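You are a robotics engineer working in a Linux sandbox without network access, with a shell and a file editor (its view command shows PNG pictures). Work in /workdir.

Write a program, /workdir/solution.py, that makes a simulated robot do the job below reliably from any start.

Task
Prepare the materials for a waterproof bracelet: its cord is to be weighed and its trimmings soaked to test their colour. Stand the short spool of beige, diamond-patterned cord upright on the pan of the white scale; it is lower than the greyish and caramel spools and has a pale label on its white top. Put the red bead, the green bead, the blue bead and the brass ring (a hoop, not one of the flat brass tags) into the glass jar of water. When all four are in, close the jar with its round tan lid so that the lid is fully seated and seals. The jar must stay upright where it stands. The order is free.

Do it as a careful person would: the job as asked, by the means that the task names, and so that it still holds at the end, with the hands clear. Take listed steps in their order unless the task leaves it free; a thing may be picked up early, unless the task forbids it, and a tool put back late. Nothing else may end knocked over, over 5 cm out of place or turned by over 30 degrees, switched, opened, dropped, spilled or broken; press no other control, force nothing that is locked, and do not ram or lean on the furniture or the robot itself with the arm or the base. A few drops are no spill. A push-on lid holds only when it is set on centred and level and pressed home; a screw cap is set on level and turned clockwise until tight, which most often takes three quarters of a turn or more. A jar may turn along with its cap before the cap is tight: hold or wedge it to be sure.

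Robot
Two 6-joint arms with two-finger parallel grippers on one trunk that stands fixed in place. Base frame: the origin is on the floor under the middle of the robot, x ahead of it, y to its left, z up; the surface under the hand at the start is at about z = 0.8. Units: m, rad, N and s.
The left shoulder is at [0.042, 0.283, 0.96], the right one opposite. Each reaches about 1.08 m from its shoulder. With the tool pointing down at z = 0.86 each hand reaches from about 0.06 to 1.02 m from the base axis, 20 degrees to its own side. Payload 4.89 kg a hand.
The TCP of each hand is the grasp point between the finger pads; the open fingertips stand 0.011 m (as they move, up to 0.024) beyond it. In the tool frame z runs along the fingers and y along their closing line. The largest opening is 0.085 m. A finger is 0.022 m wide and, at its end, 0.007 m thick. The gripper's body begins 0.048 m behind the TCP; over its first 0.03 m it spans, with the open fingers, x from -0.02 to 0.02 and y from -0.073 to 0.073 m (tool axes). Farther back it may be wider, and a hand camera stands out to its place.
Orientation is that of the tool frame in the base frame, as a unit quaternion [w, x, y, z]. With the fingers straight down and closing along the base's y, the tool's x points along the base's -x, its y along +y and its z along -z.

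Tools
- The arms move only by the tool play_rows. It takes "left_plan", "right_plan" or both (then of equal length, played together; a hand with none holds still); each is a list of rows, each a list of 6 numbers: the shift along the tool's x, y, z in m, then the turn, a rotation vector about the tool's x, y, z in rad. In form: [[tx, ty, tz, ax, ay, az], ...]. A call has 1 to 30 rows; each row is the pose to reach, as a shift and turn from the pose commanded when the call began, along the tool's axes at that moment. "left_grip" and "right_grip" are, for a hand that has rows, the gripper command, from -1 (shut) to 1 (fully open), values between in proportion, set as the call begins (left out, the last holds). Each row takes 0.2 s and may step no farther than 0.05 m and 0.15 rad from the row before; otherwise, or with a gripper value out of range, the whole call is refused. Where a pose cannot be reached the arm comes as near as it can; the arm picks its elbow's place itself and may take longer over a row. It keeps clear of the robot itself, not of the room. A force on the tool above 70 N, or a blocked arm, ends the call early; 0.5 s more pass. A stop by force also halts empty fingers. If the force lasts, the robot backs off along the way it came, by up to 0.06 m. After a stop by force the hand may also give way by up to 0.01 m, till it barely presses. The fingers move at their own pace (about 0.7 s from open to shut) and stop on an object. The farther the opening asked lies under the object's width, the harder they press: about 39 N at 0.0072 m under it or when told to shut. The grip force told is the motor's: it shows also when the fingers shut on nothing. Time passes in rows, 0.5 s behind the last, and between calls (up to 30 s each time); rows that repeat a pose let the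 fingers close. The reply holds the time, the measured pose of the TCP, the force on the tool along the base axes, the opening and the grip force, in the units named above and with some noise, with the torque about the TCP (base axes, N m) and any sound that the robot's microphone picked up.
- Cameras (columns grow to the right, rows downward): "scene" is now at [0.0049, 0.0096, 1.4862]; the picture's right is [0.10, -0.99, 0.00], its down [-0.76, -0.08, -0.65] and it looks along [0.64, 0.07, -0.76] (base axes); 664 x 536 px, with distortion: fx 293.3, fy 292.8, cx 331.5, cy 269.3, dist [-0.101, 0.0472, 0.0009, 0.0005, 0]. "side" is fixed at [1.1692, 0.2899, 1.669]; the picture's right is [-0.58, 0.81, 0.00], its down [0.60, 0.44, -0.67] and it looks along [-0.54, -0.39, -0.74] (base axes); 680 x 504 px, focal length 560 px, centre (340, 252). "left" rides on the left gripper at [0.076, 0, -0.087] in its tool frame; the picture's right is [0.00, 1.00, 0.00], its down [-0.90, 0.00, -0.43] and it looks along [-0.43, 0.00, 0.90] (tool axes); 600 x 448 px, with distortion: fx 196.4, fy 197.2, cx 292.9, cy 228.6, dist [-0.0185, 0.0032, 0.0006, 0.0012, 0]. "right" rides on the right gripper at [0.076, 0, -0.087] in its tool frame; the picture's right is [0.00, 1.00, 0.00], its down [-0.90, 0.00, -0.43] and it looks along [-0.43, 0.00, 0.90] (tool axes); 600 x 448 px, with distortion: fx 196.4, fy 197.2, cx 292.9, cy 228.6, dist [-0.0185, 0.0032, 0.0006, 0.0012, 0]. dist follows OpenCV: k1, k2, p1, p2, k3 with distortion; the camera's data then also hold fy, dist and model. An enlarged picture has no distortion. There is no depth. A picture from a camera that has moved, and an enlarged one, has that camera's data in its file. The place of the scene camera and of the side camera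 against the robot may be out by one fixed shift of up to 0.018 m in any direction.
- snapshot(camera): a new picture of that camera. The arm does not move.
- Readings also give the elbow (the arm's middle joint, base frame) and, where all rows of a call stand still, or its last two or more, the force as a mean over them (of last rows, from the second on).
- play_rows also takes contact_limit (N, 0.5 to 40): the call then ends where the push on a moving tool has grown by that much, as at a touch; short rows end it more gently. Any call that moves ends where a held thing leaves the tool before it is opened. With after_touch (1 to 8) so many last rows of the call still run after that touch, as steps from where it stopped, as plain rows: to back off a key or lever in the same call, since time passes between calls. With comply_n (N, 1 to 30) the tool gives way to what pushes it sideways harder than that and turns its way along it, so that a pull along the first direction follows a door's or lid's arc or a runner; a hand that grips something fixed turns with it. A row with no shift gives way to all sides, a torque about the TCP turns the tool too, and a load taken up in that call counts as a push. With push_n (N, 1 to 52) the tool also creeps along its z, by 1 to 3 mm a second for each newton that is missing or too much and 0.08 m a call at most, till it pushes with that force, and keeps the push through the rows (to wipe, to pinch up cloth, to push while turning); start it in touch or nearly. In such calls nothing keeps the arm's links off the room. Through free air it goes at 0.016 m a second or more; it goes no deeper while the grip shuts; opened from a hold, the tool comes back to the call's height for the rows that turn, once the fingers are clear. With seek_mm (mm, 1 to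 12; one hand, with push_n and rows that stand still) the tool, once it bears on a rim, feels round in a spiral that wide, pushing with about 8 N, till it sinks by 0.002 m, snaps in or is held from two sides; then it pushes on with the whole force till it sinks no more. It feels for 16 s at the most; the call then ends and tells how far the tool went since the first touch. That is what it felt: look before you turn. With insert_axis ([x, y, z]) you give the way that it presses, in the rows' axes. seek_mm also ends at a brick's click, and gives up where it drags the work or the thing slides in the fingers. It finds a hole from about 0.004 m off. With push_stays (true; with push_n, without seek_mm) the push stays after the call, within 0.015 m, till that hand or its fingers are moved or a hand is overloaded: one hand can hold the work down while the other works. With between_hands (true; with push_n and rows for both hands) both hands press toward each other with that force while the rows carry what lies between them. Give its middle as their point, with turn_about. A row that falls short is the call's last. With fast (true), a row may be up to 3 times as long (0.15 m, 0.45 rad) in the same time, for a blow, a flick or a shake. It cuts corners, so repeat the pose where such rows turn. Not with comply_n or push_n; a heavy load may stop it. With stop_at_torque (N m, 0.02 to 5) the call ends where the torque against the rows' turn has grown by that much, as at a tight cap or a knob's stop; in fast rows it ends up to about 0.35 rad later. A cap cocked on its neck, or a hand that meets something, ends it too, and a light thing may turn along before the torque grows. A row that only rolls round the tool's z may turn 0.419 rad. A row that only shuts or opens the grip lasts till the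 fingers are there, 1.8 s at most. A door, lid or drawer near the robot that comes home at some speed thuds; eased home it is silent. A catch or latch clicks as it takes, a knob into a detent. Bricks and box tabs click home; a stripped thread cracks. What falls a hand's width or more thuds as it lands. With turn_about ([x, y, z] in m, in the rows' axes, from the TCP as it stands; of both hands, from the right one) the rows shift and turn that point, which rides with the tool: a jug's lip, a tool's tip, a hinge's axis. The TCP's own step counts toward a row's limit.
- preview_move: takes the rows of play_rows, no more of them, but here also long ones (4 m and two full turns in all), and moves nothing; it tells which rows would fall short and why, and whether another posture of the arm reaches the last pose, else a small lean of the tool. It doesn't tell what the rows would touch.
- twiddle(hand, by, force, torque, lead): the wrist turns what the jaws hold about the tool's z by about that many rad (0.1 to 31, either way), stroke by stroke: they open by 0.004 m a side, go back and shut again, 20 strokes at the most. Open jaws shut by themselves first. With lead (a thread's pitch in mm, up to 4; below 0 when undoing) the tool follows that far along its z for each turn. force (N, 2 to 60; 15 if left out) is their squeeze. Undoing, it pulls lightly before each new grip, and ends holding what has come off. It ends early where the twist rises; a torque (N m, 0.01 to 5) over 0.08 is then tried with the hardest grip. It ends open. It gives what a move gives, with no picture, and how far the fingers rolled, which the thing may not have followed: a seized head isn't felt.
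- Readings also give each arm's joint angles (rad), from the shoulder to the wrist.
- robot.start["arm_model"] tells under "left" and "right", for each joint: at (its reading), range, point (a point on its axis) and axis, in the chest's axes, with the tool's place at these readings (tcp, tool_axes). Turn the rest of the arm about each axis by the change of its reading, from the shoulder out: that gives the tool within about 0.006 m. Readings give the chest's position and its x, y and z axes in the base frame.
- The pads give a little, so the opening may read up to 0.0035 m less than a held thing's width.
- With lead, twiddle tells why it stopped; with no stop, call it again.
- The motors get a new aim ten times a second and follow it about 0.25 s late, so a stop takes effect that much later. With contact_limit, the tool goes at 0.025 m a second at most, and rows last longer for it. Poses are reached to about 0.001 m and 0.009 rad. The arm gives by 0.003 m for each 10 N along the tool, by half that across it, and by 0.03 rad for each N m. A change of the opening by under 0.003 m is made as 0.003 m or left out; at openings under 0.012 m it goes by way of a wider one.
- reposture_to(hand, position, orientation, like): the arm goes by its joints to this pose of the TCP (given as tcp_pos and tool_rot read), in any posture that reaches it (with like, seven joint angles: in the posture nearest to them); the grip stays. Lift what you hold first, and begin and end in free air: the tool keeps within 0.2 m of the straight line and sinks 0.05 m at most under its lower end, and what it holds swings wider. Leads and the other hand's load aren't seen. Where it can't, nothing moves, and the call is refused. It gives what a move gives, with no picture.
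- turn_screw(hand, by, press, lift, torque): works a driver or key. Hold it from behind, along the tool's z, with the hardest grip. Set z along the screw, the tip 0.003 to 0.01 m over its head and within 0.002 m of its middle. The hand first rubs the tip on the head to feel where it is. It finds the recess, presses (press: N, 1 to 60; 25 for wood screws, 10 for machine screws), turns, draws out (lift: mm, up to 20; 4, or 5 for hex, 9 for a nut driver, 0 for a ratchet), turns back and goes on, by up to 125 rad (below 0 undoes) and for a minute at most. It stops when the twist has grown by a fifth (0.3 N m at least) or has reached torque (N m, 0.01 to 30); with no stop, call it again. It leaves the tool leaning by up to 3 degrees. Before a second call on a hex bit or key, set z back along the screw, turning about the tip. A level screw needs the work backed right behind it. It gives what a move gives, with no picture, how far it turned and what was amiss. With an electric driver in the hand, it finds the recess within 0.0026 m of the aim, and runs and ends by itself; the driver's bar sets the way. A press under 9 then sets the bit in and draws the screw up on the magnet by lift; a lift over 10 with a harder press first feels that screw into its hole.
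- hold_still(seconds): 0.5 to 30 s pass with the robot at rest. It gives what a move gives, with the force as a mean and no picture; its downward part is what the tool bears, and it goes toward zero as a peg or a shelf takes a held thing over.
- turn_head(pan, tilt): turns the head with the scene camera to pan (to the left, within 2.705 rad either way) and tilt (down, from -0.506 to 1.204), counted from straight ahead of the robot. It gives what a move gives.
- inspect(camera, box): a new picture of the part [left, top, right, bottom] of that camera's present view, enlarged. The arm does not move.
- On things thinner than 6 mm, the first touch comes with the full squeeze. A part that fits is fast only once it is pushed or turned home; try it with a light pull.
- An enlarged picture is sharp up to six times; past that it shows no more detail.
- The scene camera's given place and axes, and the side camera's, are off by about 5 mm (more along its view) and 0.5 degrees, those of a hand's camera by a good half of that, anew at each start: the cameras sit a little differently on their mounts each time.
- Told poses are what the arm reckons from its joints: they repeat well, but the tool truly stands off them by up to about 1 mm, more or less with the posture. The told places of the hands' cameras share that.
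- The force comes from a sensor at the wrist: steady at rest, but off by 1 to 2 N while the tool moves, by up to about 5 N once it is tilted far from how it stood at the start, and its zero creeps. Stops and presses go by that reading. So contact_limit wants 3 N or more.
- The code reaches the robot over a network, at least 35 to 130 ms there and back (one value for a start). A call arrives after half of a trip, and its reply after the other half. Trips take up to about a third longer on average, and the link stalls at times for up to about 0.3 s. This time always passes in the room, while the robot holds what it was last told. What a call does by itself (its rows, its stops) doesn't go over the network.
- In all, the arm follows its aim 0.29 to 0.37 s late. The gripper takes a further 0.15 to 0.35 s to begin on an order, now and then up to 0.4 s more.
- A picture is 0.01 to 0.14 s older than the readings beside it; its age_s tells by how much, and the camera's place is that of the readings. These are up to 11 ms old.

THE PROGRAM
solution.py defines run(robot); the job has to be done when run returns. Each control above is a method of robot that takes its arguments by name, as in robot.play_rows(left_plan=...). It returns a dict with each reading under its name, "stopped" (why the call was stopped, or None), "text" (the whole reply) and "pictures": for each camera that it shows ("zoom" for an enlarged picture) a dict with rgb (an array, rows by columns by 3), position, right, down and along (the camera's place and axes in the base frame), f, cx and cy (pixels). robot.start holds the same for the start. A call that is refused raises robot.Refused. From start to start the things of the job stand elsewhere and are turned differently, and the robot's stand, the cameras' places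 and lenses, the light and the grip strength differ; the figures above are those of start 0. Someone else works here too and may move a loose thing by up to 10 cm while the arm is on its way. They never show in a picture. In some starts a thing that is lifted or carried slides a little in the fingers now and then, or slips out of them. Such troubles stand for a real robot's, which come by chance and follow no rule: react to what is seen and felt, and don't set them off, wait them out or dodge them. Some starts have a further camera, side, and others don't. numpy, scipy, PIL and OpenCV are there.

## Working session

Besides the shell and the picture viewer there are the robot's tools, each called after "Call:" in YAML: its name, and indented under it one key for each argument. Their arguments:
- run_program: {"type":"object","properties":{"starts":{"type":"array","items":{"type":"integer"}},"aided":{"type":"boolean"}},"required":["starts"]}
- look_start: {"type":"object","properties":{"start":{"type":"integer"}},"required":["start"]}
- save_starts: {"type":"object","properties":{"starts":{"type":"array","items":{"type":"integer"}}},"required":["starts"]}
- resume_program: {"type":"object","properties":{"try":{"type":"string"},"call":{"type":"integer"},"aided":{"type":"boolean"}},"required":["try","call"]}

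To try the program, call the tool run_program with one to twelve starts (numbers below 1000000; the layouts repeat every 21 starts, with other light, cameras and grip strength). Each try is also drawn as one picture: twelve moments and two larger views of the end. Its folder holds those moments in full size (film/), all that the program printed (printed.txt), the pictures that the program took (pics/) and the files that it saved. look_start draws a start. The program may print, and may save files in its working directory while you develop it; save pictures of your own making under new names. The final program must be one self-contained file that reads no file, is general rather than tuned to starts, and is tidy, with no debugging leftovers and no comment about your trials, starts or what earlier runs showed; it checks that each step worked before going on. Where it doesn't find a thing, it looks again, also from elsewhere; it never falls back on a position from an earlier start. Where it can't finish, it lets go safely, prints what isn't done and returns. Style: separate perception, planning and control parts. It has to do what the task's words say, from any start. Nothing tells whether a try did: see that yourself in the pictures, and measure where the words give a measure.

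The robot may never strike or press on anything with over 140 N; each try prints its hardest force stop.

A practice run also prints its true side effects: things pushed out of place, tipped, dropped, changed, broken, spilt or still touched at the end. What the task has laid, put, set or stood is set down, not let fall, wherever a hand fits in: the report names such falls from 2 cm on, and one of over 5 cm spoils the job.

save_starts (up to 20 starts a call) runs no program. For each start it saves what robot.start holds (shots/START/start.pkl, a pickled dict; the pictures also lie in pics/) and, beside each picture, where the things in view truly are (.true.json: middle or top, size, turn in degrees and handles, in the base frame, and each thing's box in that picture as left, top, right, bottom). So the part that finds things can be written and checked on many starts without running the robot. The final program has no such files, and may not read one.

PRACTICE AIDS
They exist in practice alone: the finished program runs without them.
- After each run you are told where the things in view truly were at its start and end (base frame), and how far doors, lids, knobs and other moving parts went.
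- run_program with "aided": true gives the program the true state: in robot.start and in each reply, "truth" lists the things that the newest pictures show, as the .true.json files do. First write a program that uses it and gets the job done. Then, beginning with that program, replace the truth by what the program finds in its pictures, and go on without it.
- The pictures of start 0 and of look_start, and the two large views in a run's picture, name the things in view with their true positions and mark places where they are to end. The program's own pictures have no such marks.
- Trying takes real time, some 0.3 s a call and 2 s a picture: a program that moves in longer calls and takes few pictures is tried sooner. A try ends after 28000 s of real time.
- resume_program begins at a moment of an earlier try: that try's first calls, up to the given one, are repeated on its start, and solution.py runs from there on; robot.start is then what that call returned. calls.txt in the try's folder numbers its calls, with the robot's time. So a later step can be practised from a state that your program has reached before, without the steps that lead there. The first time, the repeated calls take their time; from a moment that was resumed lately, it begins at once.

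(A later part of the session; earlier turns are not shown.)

```bash
cd /workdir; cat dev/src/00_head.py dev/src/10_geometry.py dev/src/30_planning.py dev/src/32_plans.py
```

```text
"""Stand the beige spool on the scale, put three beads and a ring into the jar, close the jar.

Parts: geometry, perception (pictures to places), planning (places to poses),
control (poses to robot calls) and the job itself.  Units are m, rad and N, in the base frame.
"""
import collections
import copy
import itertools

import cv2
import numpy as np
from scipy import interpolate, ndimage, optimize
from scipy.spatial.transform import Rotation

HANDS = ("left", "right")
SIDE = {"left": 1.0, "right": -1.0}
UP = np.array([0.0, 0.0, 1.0])

SPOOL, SCALE, JAR, LID, RING = "beige spool", "scale", "jar", "lid", "brass ring"
BEADS = ("red bead", "green bead", "blue bead")

# Sizes of the things of the job; heights are those of their tops in the base frame.
TABLE = 0.8
BEAD_RADIUS, BEAD_HEIGHT = 0.010, 0.016
RING_RADIUS, RING_HEIGHT = 0.0147, 0.004
JAR_RADIUS, JAR_RIM = 0.050, TABLE + 0.114
WATER_RADIUS, WATER_LEVEL = 0.0473, TABLE + 0.060
LID_RADIUS, LID_EDGE, LID_TOP = 0.0504, TABLE + 0.022, TABLE + 0.025
LID_RISE = 0.1055  # from lying on the table to being seated on the jar
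SPOOL_RADIUS, FLANGE_HEIGHT = 0.049, 0.085
HUB_RADIUS, HUB_HEIGHT = 0.0165, 0.087
PAN_TOP, PAN_HALF = TABLE + 0.044, 0.074
KEY_SPACING, KEY_TO_PAN = 0.028, (0.115, 0.010)
TALL_SPOOL_TOP = TABLE + 0.113
RADIUS = {SPOOL: SPOOL_RADIUS, SCALE: 0.125, JAR: JAR_RADIUS, LID: LID_RADIUS, RING: RING_RADIUS,
          **dict.fromkeys(BEADS, BEAD_RADIUS)}

MAX_OPENING = 0.085
PAD_HALF_WIDTH, PAD_THICKNESS = 0.011, 0.007


class Trouble(Exception):
    """A step cannot be carried on."""


# ------------------------------------------------------------------------------------------------
# Geometry
#
# A pose is [x, y, z, roll, lean_x, lean_y]: the tool points down with its camera toward the robot,
# is rolled about the vertical and is then leaned, so that the fingers point toward `lean` by the
# length of that vector.
# ------------------------------------------------------------------------------------------------

POINTING_DOWN = np.diag([-1.0, 1.0, -1.0])


def heading(angle):
    """The level unit vector (x, y) at this angle."""
    return np.stack([np.cos(angle), np.sin(angle)], -1)


def bearing(vector):
    return np.arctan2(vector[..., 1], vector[..., 0])


def distance(a, b):
    """The level distance between places."""
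    return np.linalg.norm(np.asarray(a)[..., :2] - np.asarray(b)[..., :2], axis=-1)


def at_height(place, z):
    """A copy of a place or a pose, at another height."""
    return np.r_[place[:2], z, place[3:]]


def shifted(pose, shift):
    pose = np.array(pose, float)
    pose[..., :3] += shift
    return pose


def turns(vectors):
    """Rotation matrices for an array of rotation vectors."""
    matrices = Rotation.from_rotvec(np.reshape(vectors, (-1, 3))).as_matrix()
    return matrices.reshape(np.shape(vectors)[:-1] + (3, 3))


def tool_axes(pose):
    """The tool's axes (columns) for one pose or an array of poses."""
    pose = np.asarray(pose, float)
    lean = np.stack([pose[..., 5], -pose[..., 4], np.zeros(pose.shape[:-1])], -1)
    return turns(lean) @ turns(pose[..., 3:4] * UP) @ POINTING_DOWN


def pose_from_axes(position, axes):
    fingers = axes[:, 2]
    lean = heading(bearing(fingers)) * np.arccos(np.clip(-fingers[2], -1, 1))
    upright = turns([-lean[1], lean[0], 0.0]) @ axes
    return np.r_[position, bearing(-upright[:, 0]), lean]


def pose_with(point, place, roll, tilt=0.0):
    """The pose that brings a point of the tool to a place.

    The tool is tilted about its closing line; a positive tilt raises the camera.
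    """
    pose = np.r_[0.0, 0.0, 0.0, roll, -tilt * heading(roll)]
    return shifted(pose, np.asarray(place) - tool_axes(pose) @ point)


def place_of(point, pose):
    """Where a point of the tool is at a pose."""
    return pose[:3] + tool_axes(pose) @ point


def placed(grip, place, angle):
    """A pose given about a thing's foot, once the thing stands at a place and is turned by an angle."""
    angle = np.asarray(angle, float)[..., None]
    turn = turns(angle * UP)
    position = place + turn @ grip[:3]
    attitude = np.concatenate([grip[3] + angle, turn[..., :2, :2] @ grip[4:]], -1)
    return np.concatenate([position, np.broadcast_to(attitude, position.shape)], -1)


def finger_reach(opening):
    """How far the fingertips stand beyond the TCP; the fingers swing on parallel links."""
    return np.sqrt(0.0575 ** 2 - (opening / 2 - 0.0055) ** 2) - 0.033


# ------------------------------------------------------------------------------------------------
# Planning
#
# Obstacles are upright cylinders [x, y, radius, top].
# ------------------------------------------------------------------------------------------------

TRAVEL_HEIGHT = TABLE + 0.19


def hand_spheres(opening):
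    """Spheres [x, y, z, radius] in the tool frame that cover the gripper and its camera."""
    half, tip = opening / 2, finger_reach(opening)
    spheres = [(0.0, 0.0, z, 0.040) for z in np.linspace(-0.115, -0.21, 5)]
    spheres += [(0.082, 0.0, -0.099, 0.022), (0.055, 0.0, -0.113, 0.012),
                (-0.040, 0.0, -0.094, 0.021), (-0.040, 0.0, -0.110, 0.021)]
    for side in (1, -1):
        spheres += [(x, side * (half + 0.006), z, 0.008)
                    for z in np.linspace(tip - 0.006, tip - 0.04, 4) for x in (-0.005, 0.005)]
        spheres += [(0.0, side * y, z, 0.016)
                    for y, z in np.linspace((half + 0.019, tip - 0.053), (0.056, -0.075), 4)]
        spheres.append((0.0, side * 0.02, -0.072, 0.025))
    return np.array(spheres)


class Arm:
    """Closed-form kinematics of one arm in its elbow-up posture."""

    def __init__(self, hand, start):
        model = start["arm_model"][hand]
        chest = np.array(start["chest position"])
        points, axes = np.array(model["point"]) + chest, np.array(model["axis"])
        to_tcp = np.array(model["tcp"]) + chest - points[5]
        self.side, self.base = SIDE[hand], points[0]
        self.upper = np.linalg.norm(np.cross(points[3] - points[1], axes[1]))
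        self.fore = np.linalg.norm(np.cross(points[4] - points[3], axes[1]))
        self.offset = abs((points[5] - points[0]) @ axes[1])
        self.link, self.tool = abs(to_tcp @ axes[5]), abs(to_tcp @ axes[6])
        self.roll_limit = np.abs(model["range"][6]).min() - 0.12

    def posture(self, poses):
        """The places of the arm's joints, its last joint angle and the reach it has to spare."""
        axes = tool_axes(poses)
        across, fingers = axes[..., 0], axes[..., 2]
        wrist = poses[..., :3] - self.tool * fingers
        radius = np.maximum(distance(wrist, self.base), self.offset)
        swing = bearing(wrist - self.base) + self.side * np.arcsin(self.offset / radius)
        outward = np.stack([np.cos(swing), np.sin(swing), np.zeros_like(swing)], -1)
        pitch = np.arctan2((fingers * outward).sum(-1), -fingers[..., 2])[..., None]
        link = outward * np.cos(pitch) + UP * np.sin(pitch)
        fore_end = wrist - self.link * link
        out, up = ((fore_end - self.base) * outward).sum(-1), fore_end[..., 2] - self.base[2]
        span = np.hypot(out, up)
        rise = np.arctan2(up, out) + np.arccos(np.clip(
            (span ** 2 + self.upper ** 2 - self.fore ** 2) / (2 * span * self.upper), -1, 1))
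        elbow = self.base + self.upper * (outward * np.cos(rise)[..., None] + UP * np.sin(rise)[..., None])
        twist = -np.arctan2((np.cross(across, link) * fingers).sum(-1), -(link * across).sum(-1))
        return dict(axes=axes, wrist=wrist, fore_end=fore_end, elbow=elbow, swing=swing, twist=twist,
                    outside=self.side * np.cross(UP, outward), out=out, spare=self.upper + self.fore - span)

    def reaches(self, poses, spare=0.006):
        posture = self.posture(np.asarray(poses, float))
        return (posture["spare"] > spare) & (posture["out"] > 0.12) & (abs(posture["twist"]) < self.roll_limit)

    def unwound(self, pose):
        """The same pose with its roll counted as the wrist has to turn for it."""
        pose = np.array(pose, float)
        posture = self.posture(pose)
        pose[3] += 2 * np.pi * np.round((posture["swing"] + posture["twist"] - pose[3]) / (2 * np.pi))
        return pose

    def spheres(self, poses, opening):
        """The centres and the radii of spheres that cover the hand and the forearm at each pose."""
        posture, hand = self.posture(poses), hand_spheres(opening)
        centres = [poses[..., None, :3] + hand[:, :3] @ np.swapaxes(posture["axes"], -1, -2)]
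        radii = [hand[:, 3]]
        wrist, fore_end, outside = posture["wrist"], posture["fore_end"], posture["outside"]
        for a, b, radius in ((wrist, fore_end, 0.050), (fore_end, fore_end + 0.14 * outside, 0.058),
                             (fore_end + 0.127 * outside, posture["elbow"], 0.058)):
            share = np.linspace(0, 1, 5)[:, None]
            centres.append(a[..., None, :] * (1 - share) + b[..., None, :] * share)
            radii.append(np.full(5, radius))
        return np.concatenate(centres, -2), np.concatenate(radii)

    def clearance(self, poses, opening, obstacles):
        """The least distance between the arm and the obstacles at each pose; below 0 if out of reach."""
        centres, radii = self.spheres(poses, opening)
        gaps = np.ones(centres.shape[:-1])
        for x, y, radius, top in obstacles:
            beside = np.maximum(distance(centres, (x, y)) - radius, 0)
            gaps = np.minimum(gaps, np.hypot(beside, np.maximum(centres[..., 2] - top, 0)) - radii)
        return np.where(self.reaches(poses), gaps.min(-1), -1.0)

    def within_reach(self, pose):
        """The pose, drawn in toward the shoulder as far as the arm needs."""
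        inward = np.r_[heading(bearing(self.base - pose[:3])), 0.0]
        for pull in np.arange(0.0, 0.4, 0.01):
            if self.posture(shifted(pose, pull * inward))["spare"] > 0.012:
                break
        return shifted(pose, pull * inward)


CAMERA_MOUNT = np.array([0.076, 0.0, -0.087])
ROLLS = np.radians(np.arange(-180, 180, 10))


def viewpoints(arm, target, tilt, aside, height=TRAVEL_HEIGHT):
    """Reachable poses from which the hand camera sees a target, `aside` rad off the tool's axis."""
    ray = np.array([-np.sin(aside), 0.0, np.cos(aside)])
    camera_height = place_of(CAMERA_MOUNT, np.r_[0.0, 0.0, height, 0.0, -tilt, 0.0])[2]
    sighted = CAMERA_MOUNT + ray * (camera_height - target[2]) / np.cos(tilt - aside)
    poses = np.array([arm.unwound(pose_with(sighted, target, roll, tilt)) for roll in ROLLS])
    return poses[arm.reaches(poses)]


def plan_look(arm, now, foot, slanted=False):
    """The pose that looks down on a thing as steeply as the arm can, or a little aslant."""
    views = ((0.0, 0.0), (0.35, 0.3), (0.7, 0.35), (0.7, 0.0), (0.9, 0.0))
    for tilt, aside in views[2:] + views[:2] if slanted else views:
        poses = viewpoints(arm, foot + (FLANGE_HEIGHT if slanted else 0.03) * UP, tilt, aside,
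                           TRAVEL_HEIGHT + foot[2] - TABLE)
        if len(poses):
            return poses[np.argmin(abs(poses[:, 3] - now[3]))]
    return None


def plan_calibration(arm, target):
    """Poses that show the hand camera one target from several sides and distances."""
    chosen = []
    for share, aside, rise in ((0.0, 0.3, 0.0), (0.33, 0.0, 0.07), (0.67, 0.3, 0.07), (1.0, 0.0, 0.0)):
        poses = viewpoints(arm, target, 0.0, aside, TRAVEL_HEIGHT + rise)
        if len(poses):
            middle = arm.posture(poses)["swing"].mean()
            chosen.append(poses[np.argmin(abs(poses[:, 3] - middle - (share - 0.5) * 1.5 * np.pi))])
    return chosen



def plan_transit(arm, now, goal):
    """Up to the travel height, across, and down to a goal."""
    return [arm.within_reach(at_height(pose, max(pose[2], TRAVEL_HEIGHT))) for pose in (now, goal)] + [goal]


def plan_pick(arm, now, place, opening, obstacles, litter, floor=TABLE):
    """The pose at which the fingertips stand on a level floor, on both sides of a place."""
    for tilts in ((0.0,), (0.2, -0.2), (0.4, -0.4)):
        corners = [([-np.sign(tilt) * PAD_HALF_WIDTH, 0.0, finger_reach(opening)], [np.sign(tilt) * 0.004, 0.0, 0.0])
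                   for tilt in tilts]
        poses = np.concatenate([placed(pose_with(*corner, 0.0, tilt), at_height(place, floor), ROLLS)
                                for corner, tilt in zip(corners, tilts)])
        room = arm.clearance(poses, opening, obstacles)
        score = (np.minimum(room, 0.015) + np.minimum(arm.clearance(poses, opening, litter), 0.01)
                 - 0.0005 * abs(poses[:, 3] - now[3]))
        if room.max() > 0.003:
            return arm.unwound(poses[np.argmax(np.where(room > 0.003, score, -1))])
    raise Trouble("there is no room for the fingers")


def plan_release(arm, now, jar, opening, obstacles):
    """The pose that holds a small thing as deep in the jar's mouth as the fingers fit."""
    wall = [(*(jar[:2] + (JAR_RADIUS - 0.0015) * heading(angle)), 0.003, JAR_RIM) for angle in ROLLS]
    for depth, tilt in itertools.product((0.04, 0.035, 0.025, 0.015), (0.0, 0.2, -0.2, 0.4, -0.4, 0.6, -0.6)):
        grip = pose_with([0.0, 0.0, finger_reach(opening) - depth / np.cos(tilt)], np.zeros(3), 0.0, tilt)
        poses = placed(grip, at_height(jar, JAR_RIM), ROLLS)
        poses = poses[(arm.clearance(poses, opening, wall + obstacles) > 0.003) & arm.reaches(shifted(poses, 0.05 * UP))]
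        if len(poses):
            return arm.unwound(poses[np.argmin(abs(poses[:, 3] - now[3]))])
    raise Trouble("the jar is out of reach")


# The spool is wider than the jaws open: it is pinched with one finger in its bore and the other
# outside its upper flange.  The inner finger holds only on the wall between two notches.

PINCH_OPENING, PINCH_WIDTH, PINCH_DEPTH, PINCH_BANK = 0.052, 0.0418, 0.0035, 0.12

Carry = collections.namedtuple("Carry", "hand grip route angles")


def pinch_grip(tilt, finger):
    """The pose about the spool's foot for a hand that heads along x with this finger (1 or -1) in the bore."""
    corner = np.array([-PAD_HALF_WIDTH, finger * (PINCH_OPENING + PAD_THICKNESS) / 2, finger_reach(PINCH_OPENING)])
    axes = turns([-PINCH_BANK * finger, 0.0, 0.0]) @ tool_axes([0.0, 0.0, 0.0, np.pi, tilt, 0.0])
    return pose_from_axes((HUB_HEIGHT - PINCH_DEPTH) * UP - axes @ corner, axes)


def plan_routes(start, goal, obstacles, count=12):
    """Ways with one bend for the spool's foot, as low as the things under it allow; the best first."""
    across = np.r_[heading(bearing(goal - start) + np.pi / 2), 0.0]
    bends = np.array([start + along * (goal - start) + aside * across
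                      for along in (0.2, 0.35, 0.5, 0.7) for aside in np.arange(-0.2, 0.201, 0.01)])[:, None]
    share = np.linspace(0, 1, 21)[:, None]
    routes = np.concatenate([start + share * (bends - start), bends + share[1:] * (goal - bends)], 1)
    heights, crowding = np.full(routes.shape[:2], TABLE + 0.03), 0.0
    for x, y, radius, top in obstacles:
        gaps = distance(routes, (x, y)) - radius - SPOOL_RADIUS
        margin = min(0.009, max(0.002, gaps[0, 0] - 0.001))
        heights = np.where(gaps < margin, np.maximum(heights, top + 0.012), heights)
        crowding = crowding + (top > PAN_TOP + 0.02) * np.clip(0.025 - gaps.min(1), 0, 0.025)
    routes[..., 2] = ndimage.maximum_filter1d(heights, 3, axis=1)
    cost = (distance(routes[:, 1:], routes[:, :-1]) * (routes[:, 1:, 2] - TABLE)).sum(1) + routes[..., 2].max(1)
    return routes[np.argsort(cost + 0.3 * crowding)[:count]]


def plan_pinches(arm, spool, notch, obstacles):
    """The grips and headings with which an arm can pinch the spool, the surest first."""
    pinches = []
    for tilt, finger, off in itertools.product((0.7, 0.78), (1, -1), (0.0, 0.1, -0.1, 0.2, -0.2)):
        grip = pinch_grip(tilt, finger)
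        angles = notch + np.radians(np.arange(30, 360, 60)) + off - finger * np.pi / 2
        poses = placed(grip, spool, angles)
        room = arm.clearance(poses, PINCH_OPENING, obstacles)
        pinches += [(abs(off) - 10 * min(gap, 0.015), grip, angle)
                    for angle, gap, free in zip(angles, room, arm.reaches(shifted(poses, 0.04 * UP)))
                    if gap > 0.004 and free]
    return [pinch[1:] for pinch in sorted(pinches, key=lambda pinch: pinch[0])]


def plan_carry(arms, spool, notch, goals, obstacles):
    """How to pinch the spool and bring it to the first of the goals that an arm can bring it to."""
    pinches = [(hand, *pinch) for hand in sorted(HANDS, key=lambda hand: distance(spool, arms[hand].base))
               for pinch in plan_pinches(arms[hand], spool, notch, obstacles)]
    swings = np.array(sorted(np.radians(np.arange(-120, 121, 10)), key=abs))
    for goal in goals:
        ends = [swings[arms[hand].reaches(placed(grip, goal + 0.04 * UP, angle + swings))] for hand, grip, angle in pinches]
        for route in plan_routes(spool, goal, obstacles):
            for (hand, grip, angle), turning in zip(pinches, ends):
                ways = angle + turning[:, None] * np.linspace(0, 1, len(route))
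                for way in ways[arms[hand].reaches(placed(grip, route, ways)).all(1)][:3]:
                    if arms[hand].clearance(placed(grip, route, way), PINCH_OPENING, obstacles).min() > 0.004:
                        return Carry(hand, grip, route, way)
    raise Trouble("no arm can bring the spool to the pan")


# The lid too is wider than the jaws open: the open fingers of each hand form a V, and the two
# hands cradle the lid between them.

CRADLE_OPENING, CRADLE_GAP = 0.024, 0.012
CRADLE_CORNER = np.array([PAD_HALF_WIDTH, 0.0, finger_reach(CRADLE_OPENING)])  # what touches the lid
LID_CARRY_HEIGHT = JAR_RIM + 0.03


class Cradle(collections.namedtuple("Cradle", "tilt splay")):
    """Both hands' hold on the lid: how far they tilt, and how far each is swung toward the robot."""

    def poses(self, lid, angle, gap=0.0):
        """Each hand's pose for the lid's foot at a place, with a gap between the fingers and the lid."""
        away = np.sqrt(LID_RADIUS ** 2 - CRADLE_OPENING ** 2 / 4) + gap
        height = 2 * PAD_HALF_WIDTH * np.sin(self.tilt) + 0.0026
        grip = pose_with(CRADLE_CORNER, [-away, 0.0, height], np.pi, self.tilt)
        return {hand: placed(grip, lid, angle - SIDE[hand] * (np.pi / 2 - self.splay)) for hand in HANDS}

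    def room(self, arms, lid, angles, gap, obstacles):
        """The least distance of the two arms from the obstacles and from each other."""
        poses = self.poses(lid, angles, gap)
        (left, left_radii), (right, right_radii) = (arms[hand].spheres(poses[hand], CRADLE_OPENING) for hand in HANDS)
        apart = np.linalg.norm(left[:, :, None] - right[:, None], axis=-1) - left_radii[:, None] - right_radii
        return np.min([apart.min((1, 2))] + [arms[hand].clearance(poses[hand], CRADLE_OPENING, obstacles)
                                             for hand in HANDS], axis=0)


def plan_cradle(arms, lid, goal, jar, obstacles):
    """The cradle, the lid's route to a goal at its carrying height and the angles along it; or None."""
    angles = np.radians(np.arange(-130, 131, 5))
    route = np.linspace(at_height(lid, LID_CARRY_HEIGHT), at_height(goal, LID_CARRY_HEIGHT), 13)

    def room(cradle, foot):
        beside = obstacles + ([(*jar[:2], JAR_RADIUS, JAR_RIM)] if foot[2] == TABLE else [])
        return np.minimum(*(cradle.room(arms, foot, angles, gap, beside) for gap in (0.0, CRADLE_GAP)))
    cradles = [Cradle(tilt, splay) for splay in (0.0, 0.1, 0.2) for tilt in (0.61, 0.7, 0.78, 0.55)]
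    rooms = [(room(cradle, lid), room(cradle, goal)) for cradle in cradles]
    for least in (0.01, 0.004):
        for cradle, (at_lid, at_goal) in zip(cradles, rooms):
            pairs = itertools.product(angles[at_lid > least], angles[at_goal > least])
            for first, last in sorted(pairs, key=lambda pair: 3 * abs(pair[0] - pair[1]) + abs(sum(pair)))[:20]:
                way = np.linspace(first, last, len(route))
                if cradle.room(arms, route, way, 0.0, obstacles).min() > least:
                    return cradle, route, way
    return None


def plan_drag(arms, lid, bare_places, seat, obstacles):
    """A place on a clear way toward bare table from which the two hands can carry the lid to its seat."""
    standing = np.array(obstacles + [(*seat[:2], JAR_RADIUS, JAR_RIM)])
    for share, bare in itertools.product((0.35, 0.7, 1.0), sorted(bare_places, key=lambda bare: distance(bare, lid))):
        way = np.linspace(lid, lid + share * (bare - lid), 12)
        gaps = (distance(way[:, None], standing) - standing[:, 2] - LID_RADIUS).min(1)
        if gaps.min() >= min(gaps[0], 0.01) and plan_cradle(arms, way[-1], seat, seat, obstacles):
            return way[-1]
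    raise Trouble("there is no clear way to slide the lid")


def plan_nudge(arm, now, lid, jar):
    """The two poses between which shut fingers push a lid that rests on the rim to the jar's middle, or None."""
    outward = bearing(lid - jar)
    radii = LID_RADIUS + PAD_HALF_WIDTH + np.array([distance(lid, jar) + 0.007, -0.001])
    tips = [np.r_[jar[:2] + radius * heading(outward), JAR_RIM + 0.005] for radius in radii]
    ways = [np.array([arm.unwound(pose_with(finger_reach(0.0) * UP, tip, roll)) for tip in tips])
            for roll in (outward, outward + np.pi)]
    ways = [way for way in ways if arm.reaches([*way, shifted(way[0], 0.035 * UP)]).all()]
    return min(ways, key=lambda way: abs(way[0, 3] - now[3]), default=None)
```

```bash
cd /workdir; cat dev/src/40_control.py dev/src/50_scout.py
```

```text
# ------------------------------------------------------------------------------------------------
# Control
# ------------------------------------------------------------------------------------------------

ROW_TURN, ROWS_PER_CALL = 0.13, 21
BRISK, GENTLE, CREEPING = 0.04, 0.015, 0.003  # the length of a row
PARKED = {hand: np.array([0.48, SIDE[hand] * 0.58, 1.17, 0.0, 0.0, 0.0]) for hand in HANDS}


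def ramp(rows):
    """Shares of the way for a move worth so many full rows, with a gentle start and end."""
    for count in itertools.count(1):
        order = np.arange(1, count + 1)
        steps = np.minimum(1.0, np.minimum(order, order[::-1]) / 3)
        if steps.sum() >= rows:
            return np.cumsum(steps) / steps.sum()


def paced(corners, step):
    """Evenly paced poses [row, hand] along straight legs through corners [corner, hand]."""
    change = np.diff(corners, axis=0)
    turn = abs(change[..., 3]) + np.linalg.norm(change[..., 4:], axis=-1)
    rows = np.maximum(np.linalg.norm(change[..., :3], axis=-1) / step, turn / min(ROW_TURN, 5 * step)).max(1)
    total = np.r_[0.0, np.cumsum(rows + 1e-6)]
    return interpolate.interp1d(total / total[-1], corners, axis=0)(np.minimum(ramp(total[-1]), 1.0))


def rows_from(start, poses):
    """The poses as shifts and turns in the tool frame of the start pose."""
    axes = tool_axes(start)
    turn = Rotation.from_matrix(axes.T @ tool_axes(poses)).as_rotvec()
    return np.hstack([(poses[:, :3] - start[:3]) @ axes, turn]).round(6).tolist()


class Body:
    """Moves the arms and keeps the newest readings."""

    def __init__(self, robot):
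        self.robot, self.reading, self.snaps = robot, robot.start, 0
        self.arms = {hand: Arm(hand, robot.start) for hand in HANDS}
        self.aim = {hand: self.pose(hand) for hand in HANDS}

    def call(self, control, **arguments):
        try:
            self.reading = getattr(self.robot, control)(**arguments)
        except self.robot.Refused as refusal:
            raise Trouble(f"the robot refused a move: {refusal}") from refusal
        self.snaps += any(line.startswith("heard") and "snap" in line for line in self.reading["text"].splitlines())
        return self.reading["stopped"]

    def pose(self, hand):
        axes = Rotation.from_quat(np.roll(self.reading[hand + "_tool_rot"], -1)).as_matrix()
        return self.arms[hand].unwound(pose_from_axes(self.reading[hand + "_tcp_pos"], axes))

    def force(self, hand):
        return np.array(self.reading[hand + "_force"])

    def opening(self, hand):
        return self.reading[hand + "_grip_width"]

    def follow(self, starts, ways, step, rounded=False, **options):
        """Plays each hand's way, slowing at its corners unless `rounded`; returns why it stopped, or None."""
        hands = list(ways)
        corners = np.array([[starts[hand]] + [self.arms[hand].unwound(pose) for pose in np.atleast_2d(ways[hand])]
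                            for hand in hands]).swapaxes(0, 1)
        legs = [corners] if rounded else [corners[i:i + 2] for i in range(len(corners) - 1)]
        path = np.concatenate([corners[:1]] + [paced(leg, step) for leg in legs])
        for first in range(0, len(path) - 1, ROWS_PER_CALL):
            part = path[first:first + ROWS_PER_CALL + 1]
            plans = {hand + "_plan": rows_from(part[0, i], part[1:, i]) for i, hand in enumerate(hands)}
            if self.call("play_rows", **plans, **options):
                self.aim.update({hand: self.pose(hand) for hand in hands})
                return self.reading["stopped"]
        self.aim.update(zip(hands, path[-1]))
        return None

    def move(self, ways, step=BRISK):
        """Moves hands through free air, from where they are measured to be.

        Fingers that come off something they rested on end a call early; the move then goes on.
        """
        for _ in range(3):
            stopped = self.follow({hand: self.pose(hand) for hand in ways}, ways, step)
            if not stopped or "left the tool" not in stopped:
                break
        if stopped:
            raise Trouble(stopped)

    def steer(self, ways, step=GENTLE, **options):
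        """Moves hands on from their last aims, so that a push is kept; returns why it stopped, or None."""
        return self.follow(self.aim, ways, step, **options)

    def feel(self, ways, limit=3, step=CREEPING):
        """Moves slowly and stops at a touch; returns whether it stopped."""
        return bool(self.steer(ways, step, contact_limit=limit))

    def settle(self, poses):
        """Moves to poses near by and takes out what is left of the error."""
        for _ in range(2):
            errors = np.array([self.pose(hand) - self.arms[hand].unwound(pose) for hand, pose in poses.items()])
            if abs(errors[:, :3]).max() > 0.0004 or abs(errors[:, 3:]).max() > 0.006:
                self.move(poses, GENTLE)

    def is_at(self, hand, pose):
        return abs(self.pose(hand) - self.arms[hand].unwound(pose)).max() < 0.008

    def travel(self, goals):
        """Brings hands to poses by way of the travel height, after parking a hand that has no goal."""
        for poses in ({hand: PARKED[hand] for hand in HANDS if hand not in goals}, goals):
            ways = {hand: plan_transit(self.arms[hand], self.pose(hand), pose)
                    for hand, pose in poses.items() if not self.is_at(hand, pose)}
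            if ways:
                self.move(ways)

    def grip(self, opening, *hands):
        """Drives the fingers of these hands to an opening."""
        command = float(np.clip(2 * opening / MAX_OPENING - 1, -1, 1))
        self.call("play_rows", **{hand + "_plan": [[0.0] * 6] * 5 for hand in hands},
                  **{hand + "_grip": command for hand in hands})

    def holds(self, hand, width):
        return abs(self.opening(hand) - width) < 0.004

    def press(self, hand, force):
        """Pushes down from a touch until the push has grown to a force, and draws back."""
        touch = self.aim[hand]
        self.feel({hand: shifted(touch, -0.025 * UP)}, force)
        self.move({hand: shifted(touch, 0.02 * UP)}, GENTLE)

    def rest(self):
        self.call("hold_still", seconds=0.5)


# ------------------------------------------------------------------------------------------------
# The job
# ------------------------------------------------------------------------------------------------

SEARCH_SPOTS = [np.array([x, y, TABLE]) for x in (0.45, 0.65, 0.85) for y in (-0.4, -0.2, 0.0, 0.2, 0.4)]
WIDE, CLOSE = 0.12, 0.03  # how far beyond a thing's own size a look reaches


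class Scout:
    """Carries the hand cameras to where they see things, and remembers what they saw."""

    def __init__(self, body):
        self.body, self.eyes = body, Eyes(body.robot, dict(body.aim))
        self.seen, self.rough_spools, self.spools, self.calibrated = {}, [], [], set()

    def nearest_hand(self, place):
        return min(HANDS, key=lambda hand: distance(place, self.body.arms[hand].base))

    def obstacles(self, *without):
        """The things that stand in the way, as last seen."""
        cylinders = self.spools + (scale_obstacles(self.seen[SCALE]) if SCALE in self.seen else [])
        for name, height in ((JAR, JAR_RIM - TABLE), (LID, LID_TOP - TABLE), (SPOOL, HUB_HEIGHT)):
            if name in self.seen and name not in without:
                x, y, z = self.seen[name].foot
                cylinders.append((x, y, RADIUS[name], z + height))
        return cylinders

    def view(self, hand, foot, half, height=0.02):
        return self.eyes.from_hand(hand, self.body.pose(hand), foot + height * UP, half)

    def look(self, foot, slanted=False, hand=None):
        """Brings a hand camera over a place; returns the hand, or None if the place is out of reach."""
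        hand = hand or self.nearest_hand(foot)
        pose = plan_look(self.body.arms[hand], self.body.pose(hand), foot, slanted)
        if pose is None:
            return None
        self.body.travel({hand: pose})
        return hand

    def spot(self, name, hand, foot, margin):
        """Takes a picture from where a hand is; returns it and the thing's sighting nearest to a place."""
        half = RADIUS[name] + margin
        view = self.view(hand, foot, half, {SPOOL: FLANGE_HEIGHT, JAR: WATER_LEVEL - TABLE}.get(name, 0.005))
        sightings = sight(name, view, foot, half)
        if name in BEADS:
            sightings = [bead for bead in sightings
                         if all(distance(bead.foot, (x, y)) > radius for x, y, radius, _ in self.obstacles(LID))]
        return view, min(sightings, key=lambda sighting: distance(sighting.foot, foot), default=None)

    def overview(self):
        self.body.travel({})
        return self.eyes.overview()

    def candidates(self, name, overview):
        """What could be a thing in an overview, as far as it is within reach."""
        return [sighting for sighting in sight(name, overview, *WORK_AREA)
                if min(distance(sighting.foot, arm.base) for arm in self.body.arms.values()) < (0.93 if name in BEADS else 1.06)]

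    def survey(self):
        """Notes roughly where everything is."""
        overview = self.overview()
        for name in RADIUS:
            self.seen.update((name, sighting) for sighting in self.candidates(name, overview)[:1])
        self.rough_spools = tall_spools(overview, *WORK_AREA)
        self.spools = spool_obstacles(self.rough_spools, [])

    def guesses(self, name):
        """Where to look for a thing: where it was last seen, where the head sees it, then all over."""
        if name in self.seen:
            yield self.seen[name].foot
        yield from (sighting.foot for sighting in self.candidates(name, self.overview())[:3])
        yield from SEARCH_SPOTS

    def find(self, name):
        """Looks for a thing until a close look shows it; returns that view."""
        for foot in self.guesses(name):
            for margin in (WIDE, CLOSE):
                hand = self.look(foot, slanted=name == SPOOL)
                view, sighting = self.spot(name, hand, foot, margin) if hand else (None, None)
                if sighting is None:
                    break
                foot = sighting.foot
            else:
                self.seen[name] = sighting
                return view
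        self.seen.pop(name, None)
        raise Trouble(f"the {name} is nowhere to be seen")

    def between_hands(self, name):
        """The mean of the places at which the two arms, each a little off, reckon a thing that has been found."""
        foot = self.seen[name].foot
        other = next(hand for hand in HANDS if hand != self.nearest_hand(foot))
        sighting = self.spot(name, other, foot, CLOSE)[1] if self.look(foot, hand=other) else None
        return (foot + sighting.foot) / 2 if sighting and np.linalg.norm(sighting.foot - foot) < 0.005 else foot

    def confirm(self, name, hand):
        """Makes sure from where a hand is that a thing has stayed in its place; returns that place."""
        foot = self.seen[name].foot
        sighting = self.spot(name, hand, foot, CLOSE)[1]
        if sighting is None or distance(sighting.foot, foot) > 0.005:
            raise Trouble(f"the {name} is no longer where it was")
        return sighting.foot

    def calibrate(self, hand):
        """Finds how a hand's camera sits on its mount by looking at the lid from several sides."""
        self.find(LID)
        foot, sightings = self.seen[LID].foot, []
        for pose in plan_calibration(self.body.arms[hand], at_height(foot, LID_TOP)):
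            self.body.travel({hand: pose})
            view = self.view(hand, foot, 0.075)
            for lid in find_lids(view, foot, 0.075)[:1]:
                near_side = ((lid.edge - lid.middle) * (view.position - lid.edge))[:, :2].sum(1) < -0.0002
                sightings.append((self.body.pose(hand), view.position, lid.edge[near_side]))
        if len(sightings) >= 2:
            shift, turn, misfit = fit_mount(sightings)
            if misfit < 0.0008:
                self.eyes.mounts[hand] = shift, turn
                self.calibrated.add(hand)

    def map_spools(self):
        """Measures from high above where the spools round the beige one stand."""
        foot = self.seen[SPOOL].foot
        hand = self.look(foot + 0.1 * UP)
        near = tall_spools(self.view(hand, foot, 0.3, FLANGE_HEIGHT), foot, 0.3) if hand else []
        self.spools = [spool for spool in spool_obstacles(self.rough_spools, near) if distance(spool[:2], foot) > 0.07]

    def confirm_jar(self, hand):
        """Makes sure from above its mouth that the jar has stayed in its place."""
        foot = self.seen[JAR].foot
        if not shows_jar_at(self.view(hand, foot, JAR_RADIUS + CLOSE, WATER_LEVEL - TABLE), foot):
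            raise Trouble("the jar is no longer where it was")

    def sees_in_jar(self, name):
        view = self.find(JAR)
        return shows_in_jar(name, view, self.seen[JAR].foot)
```

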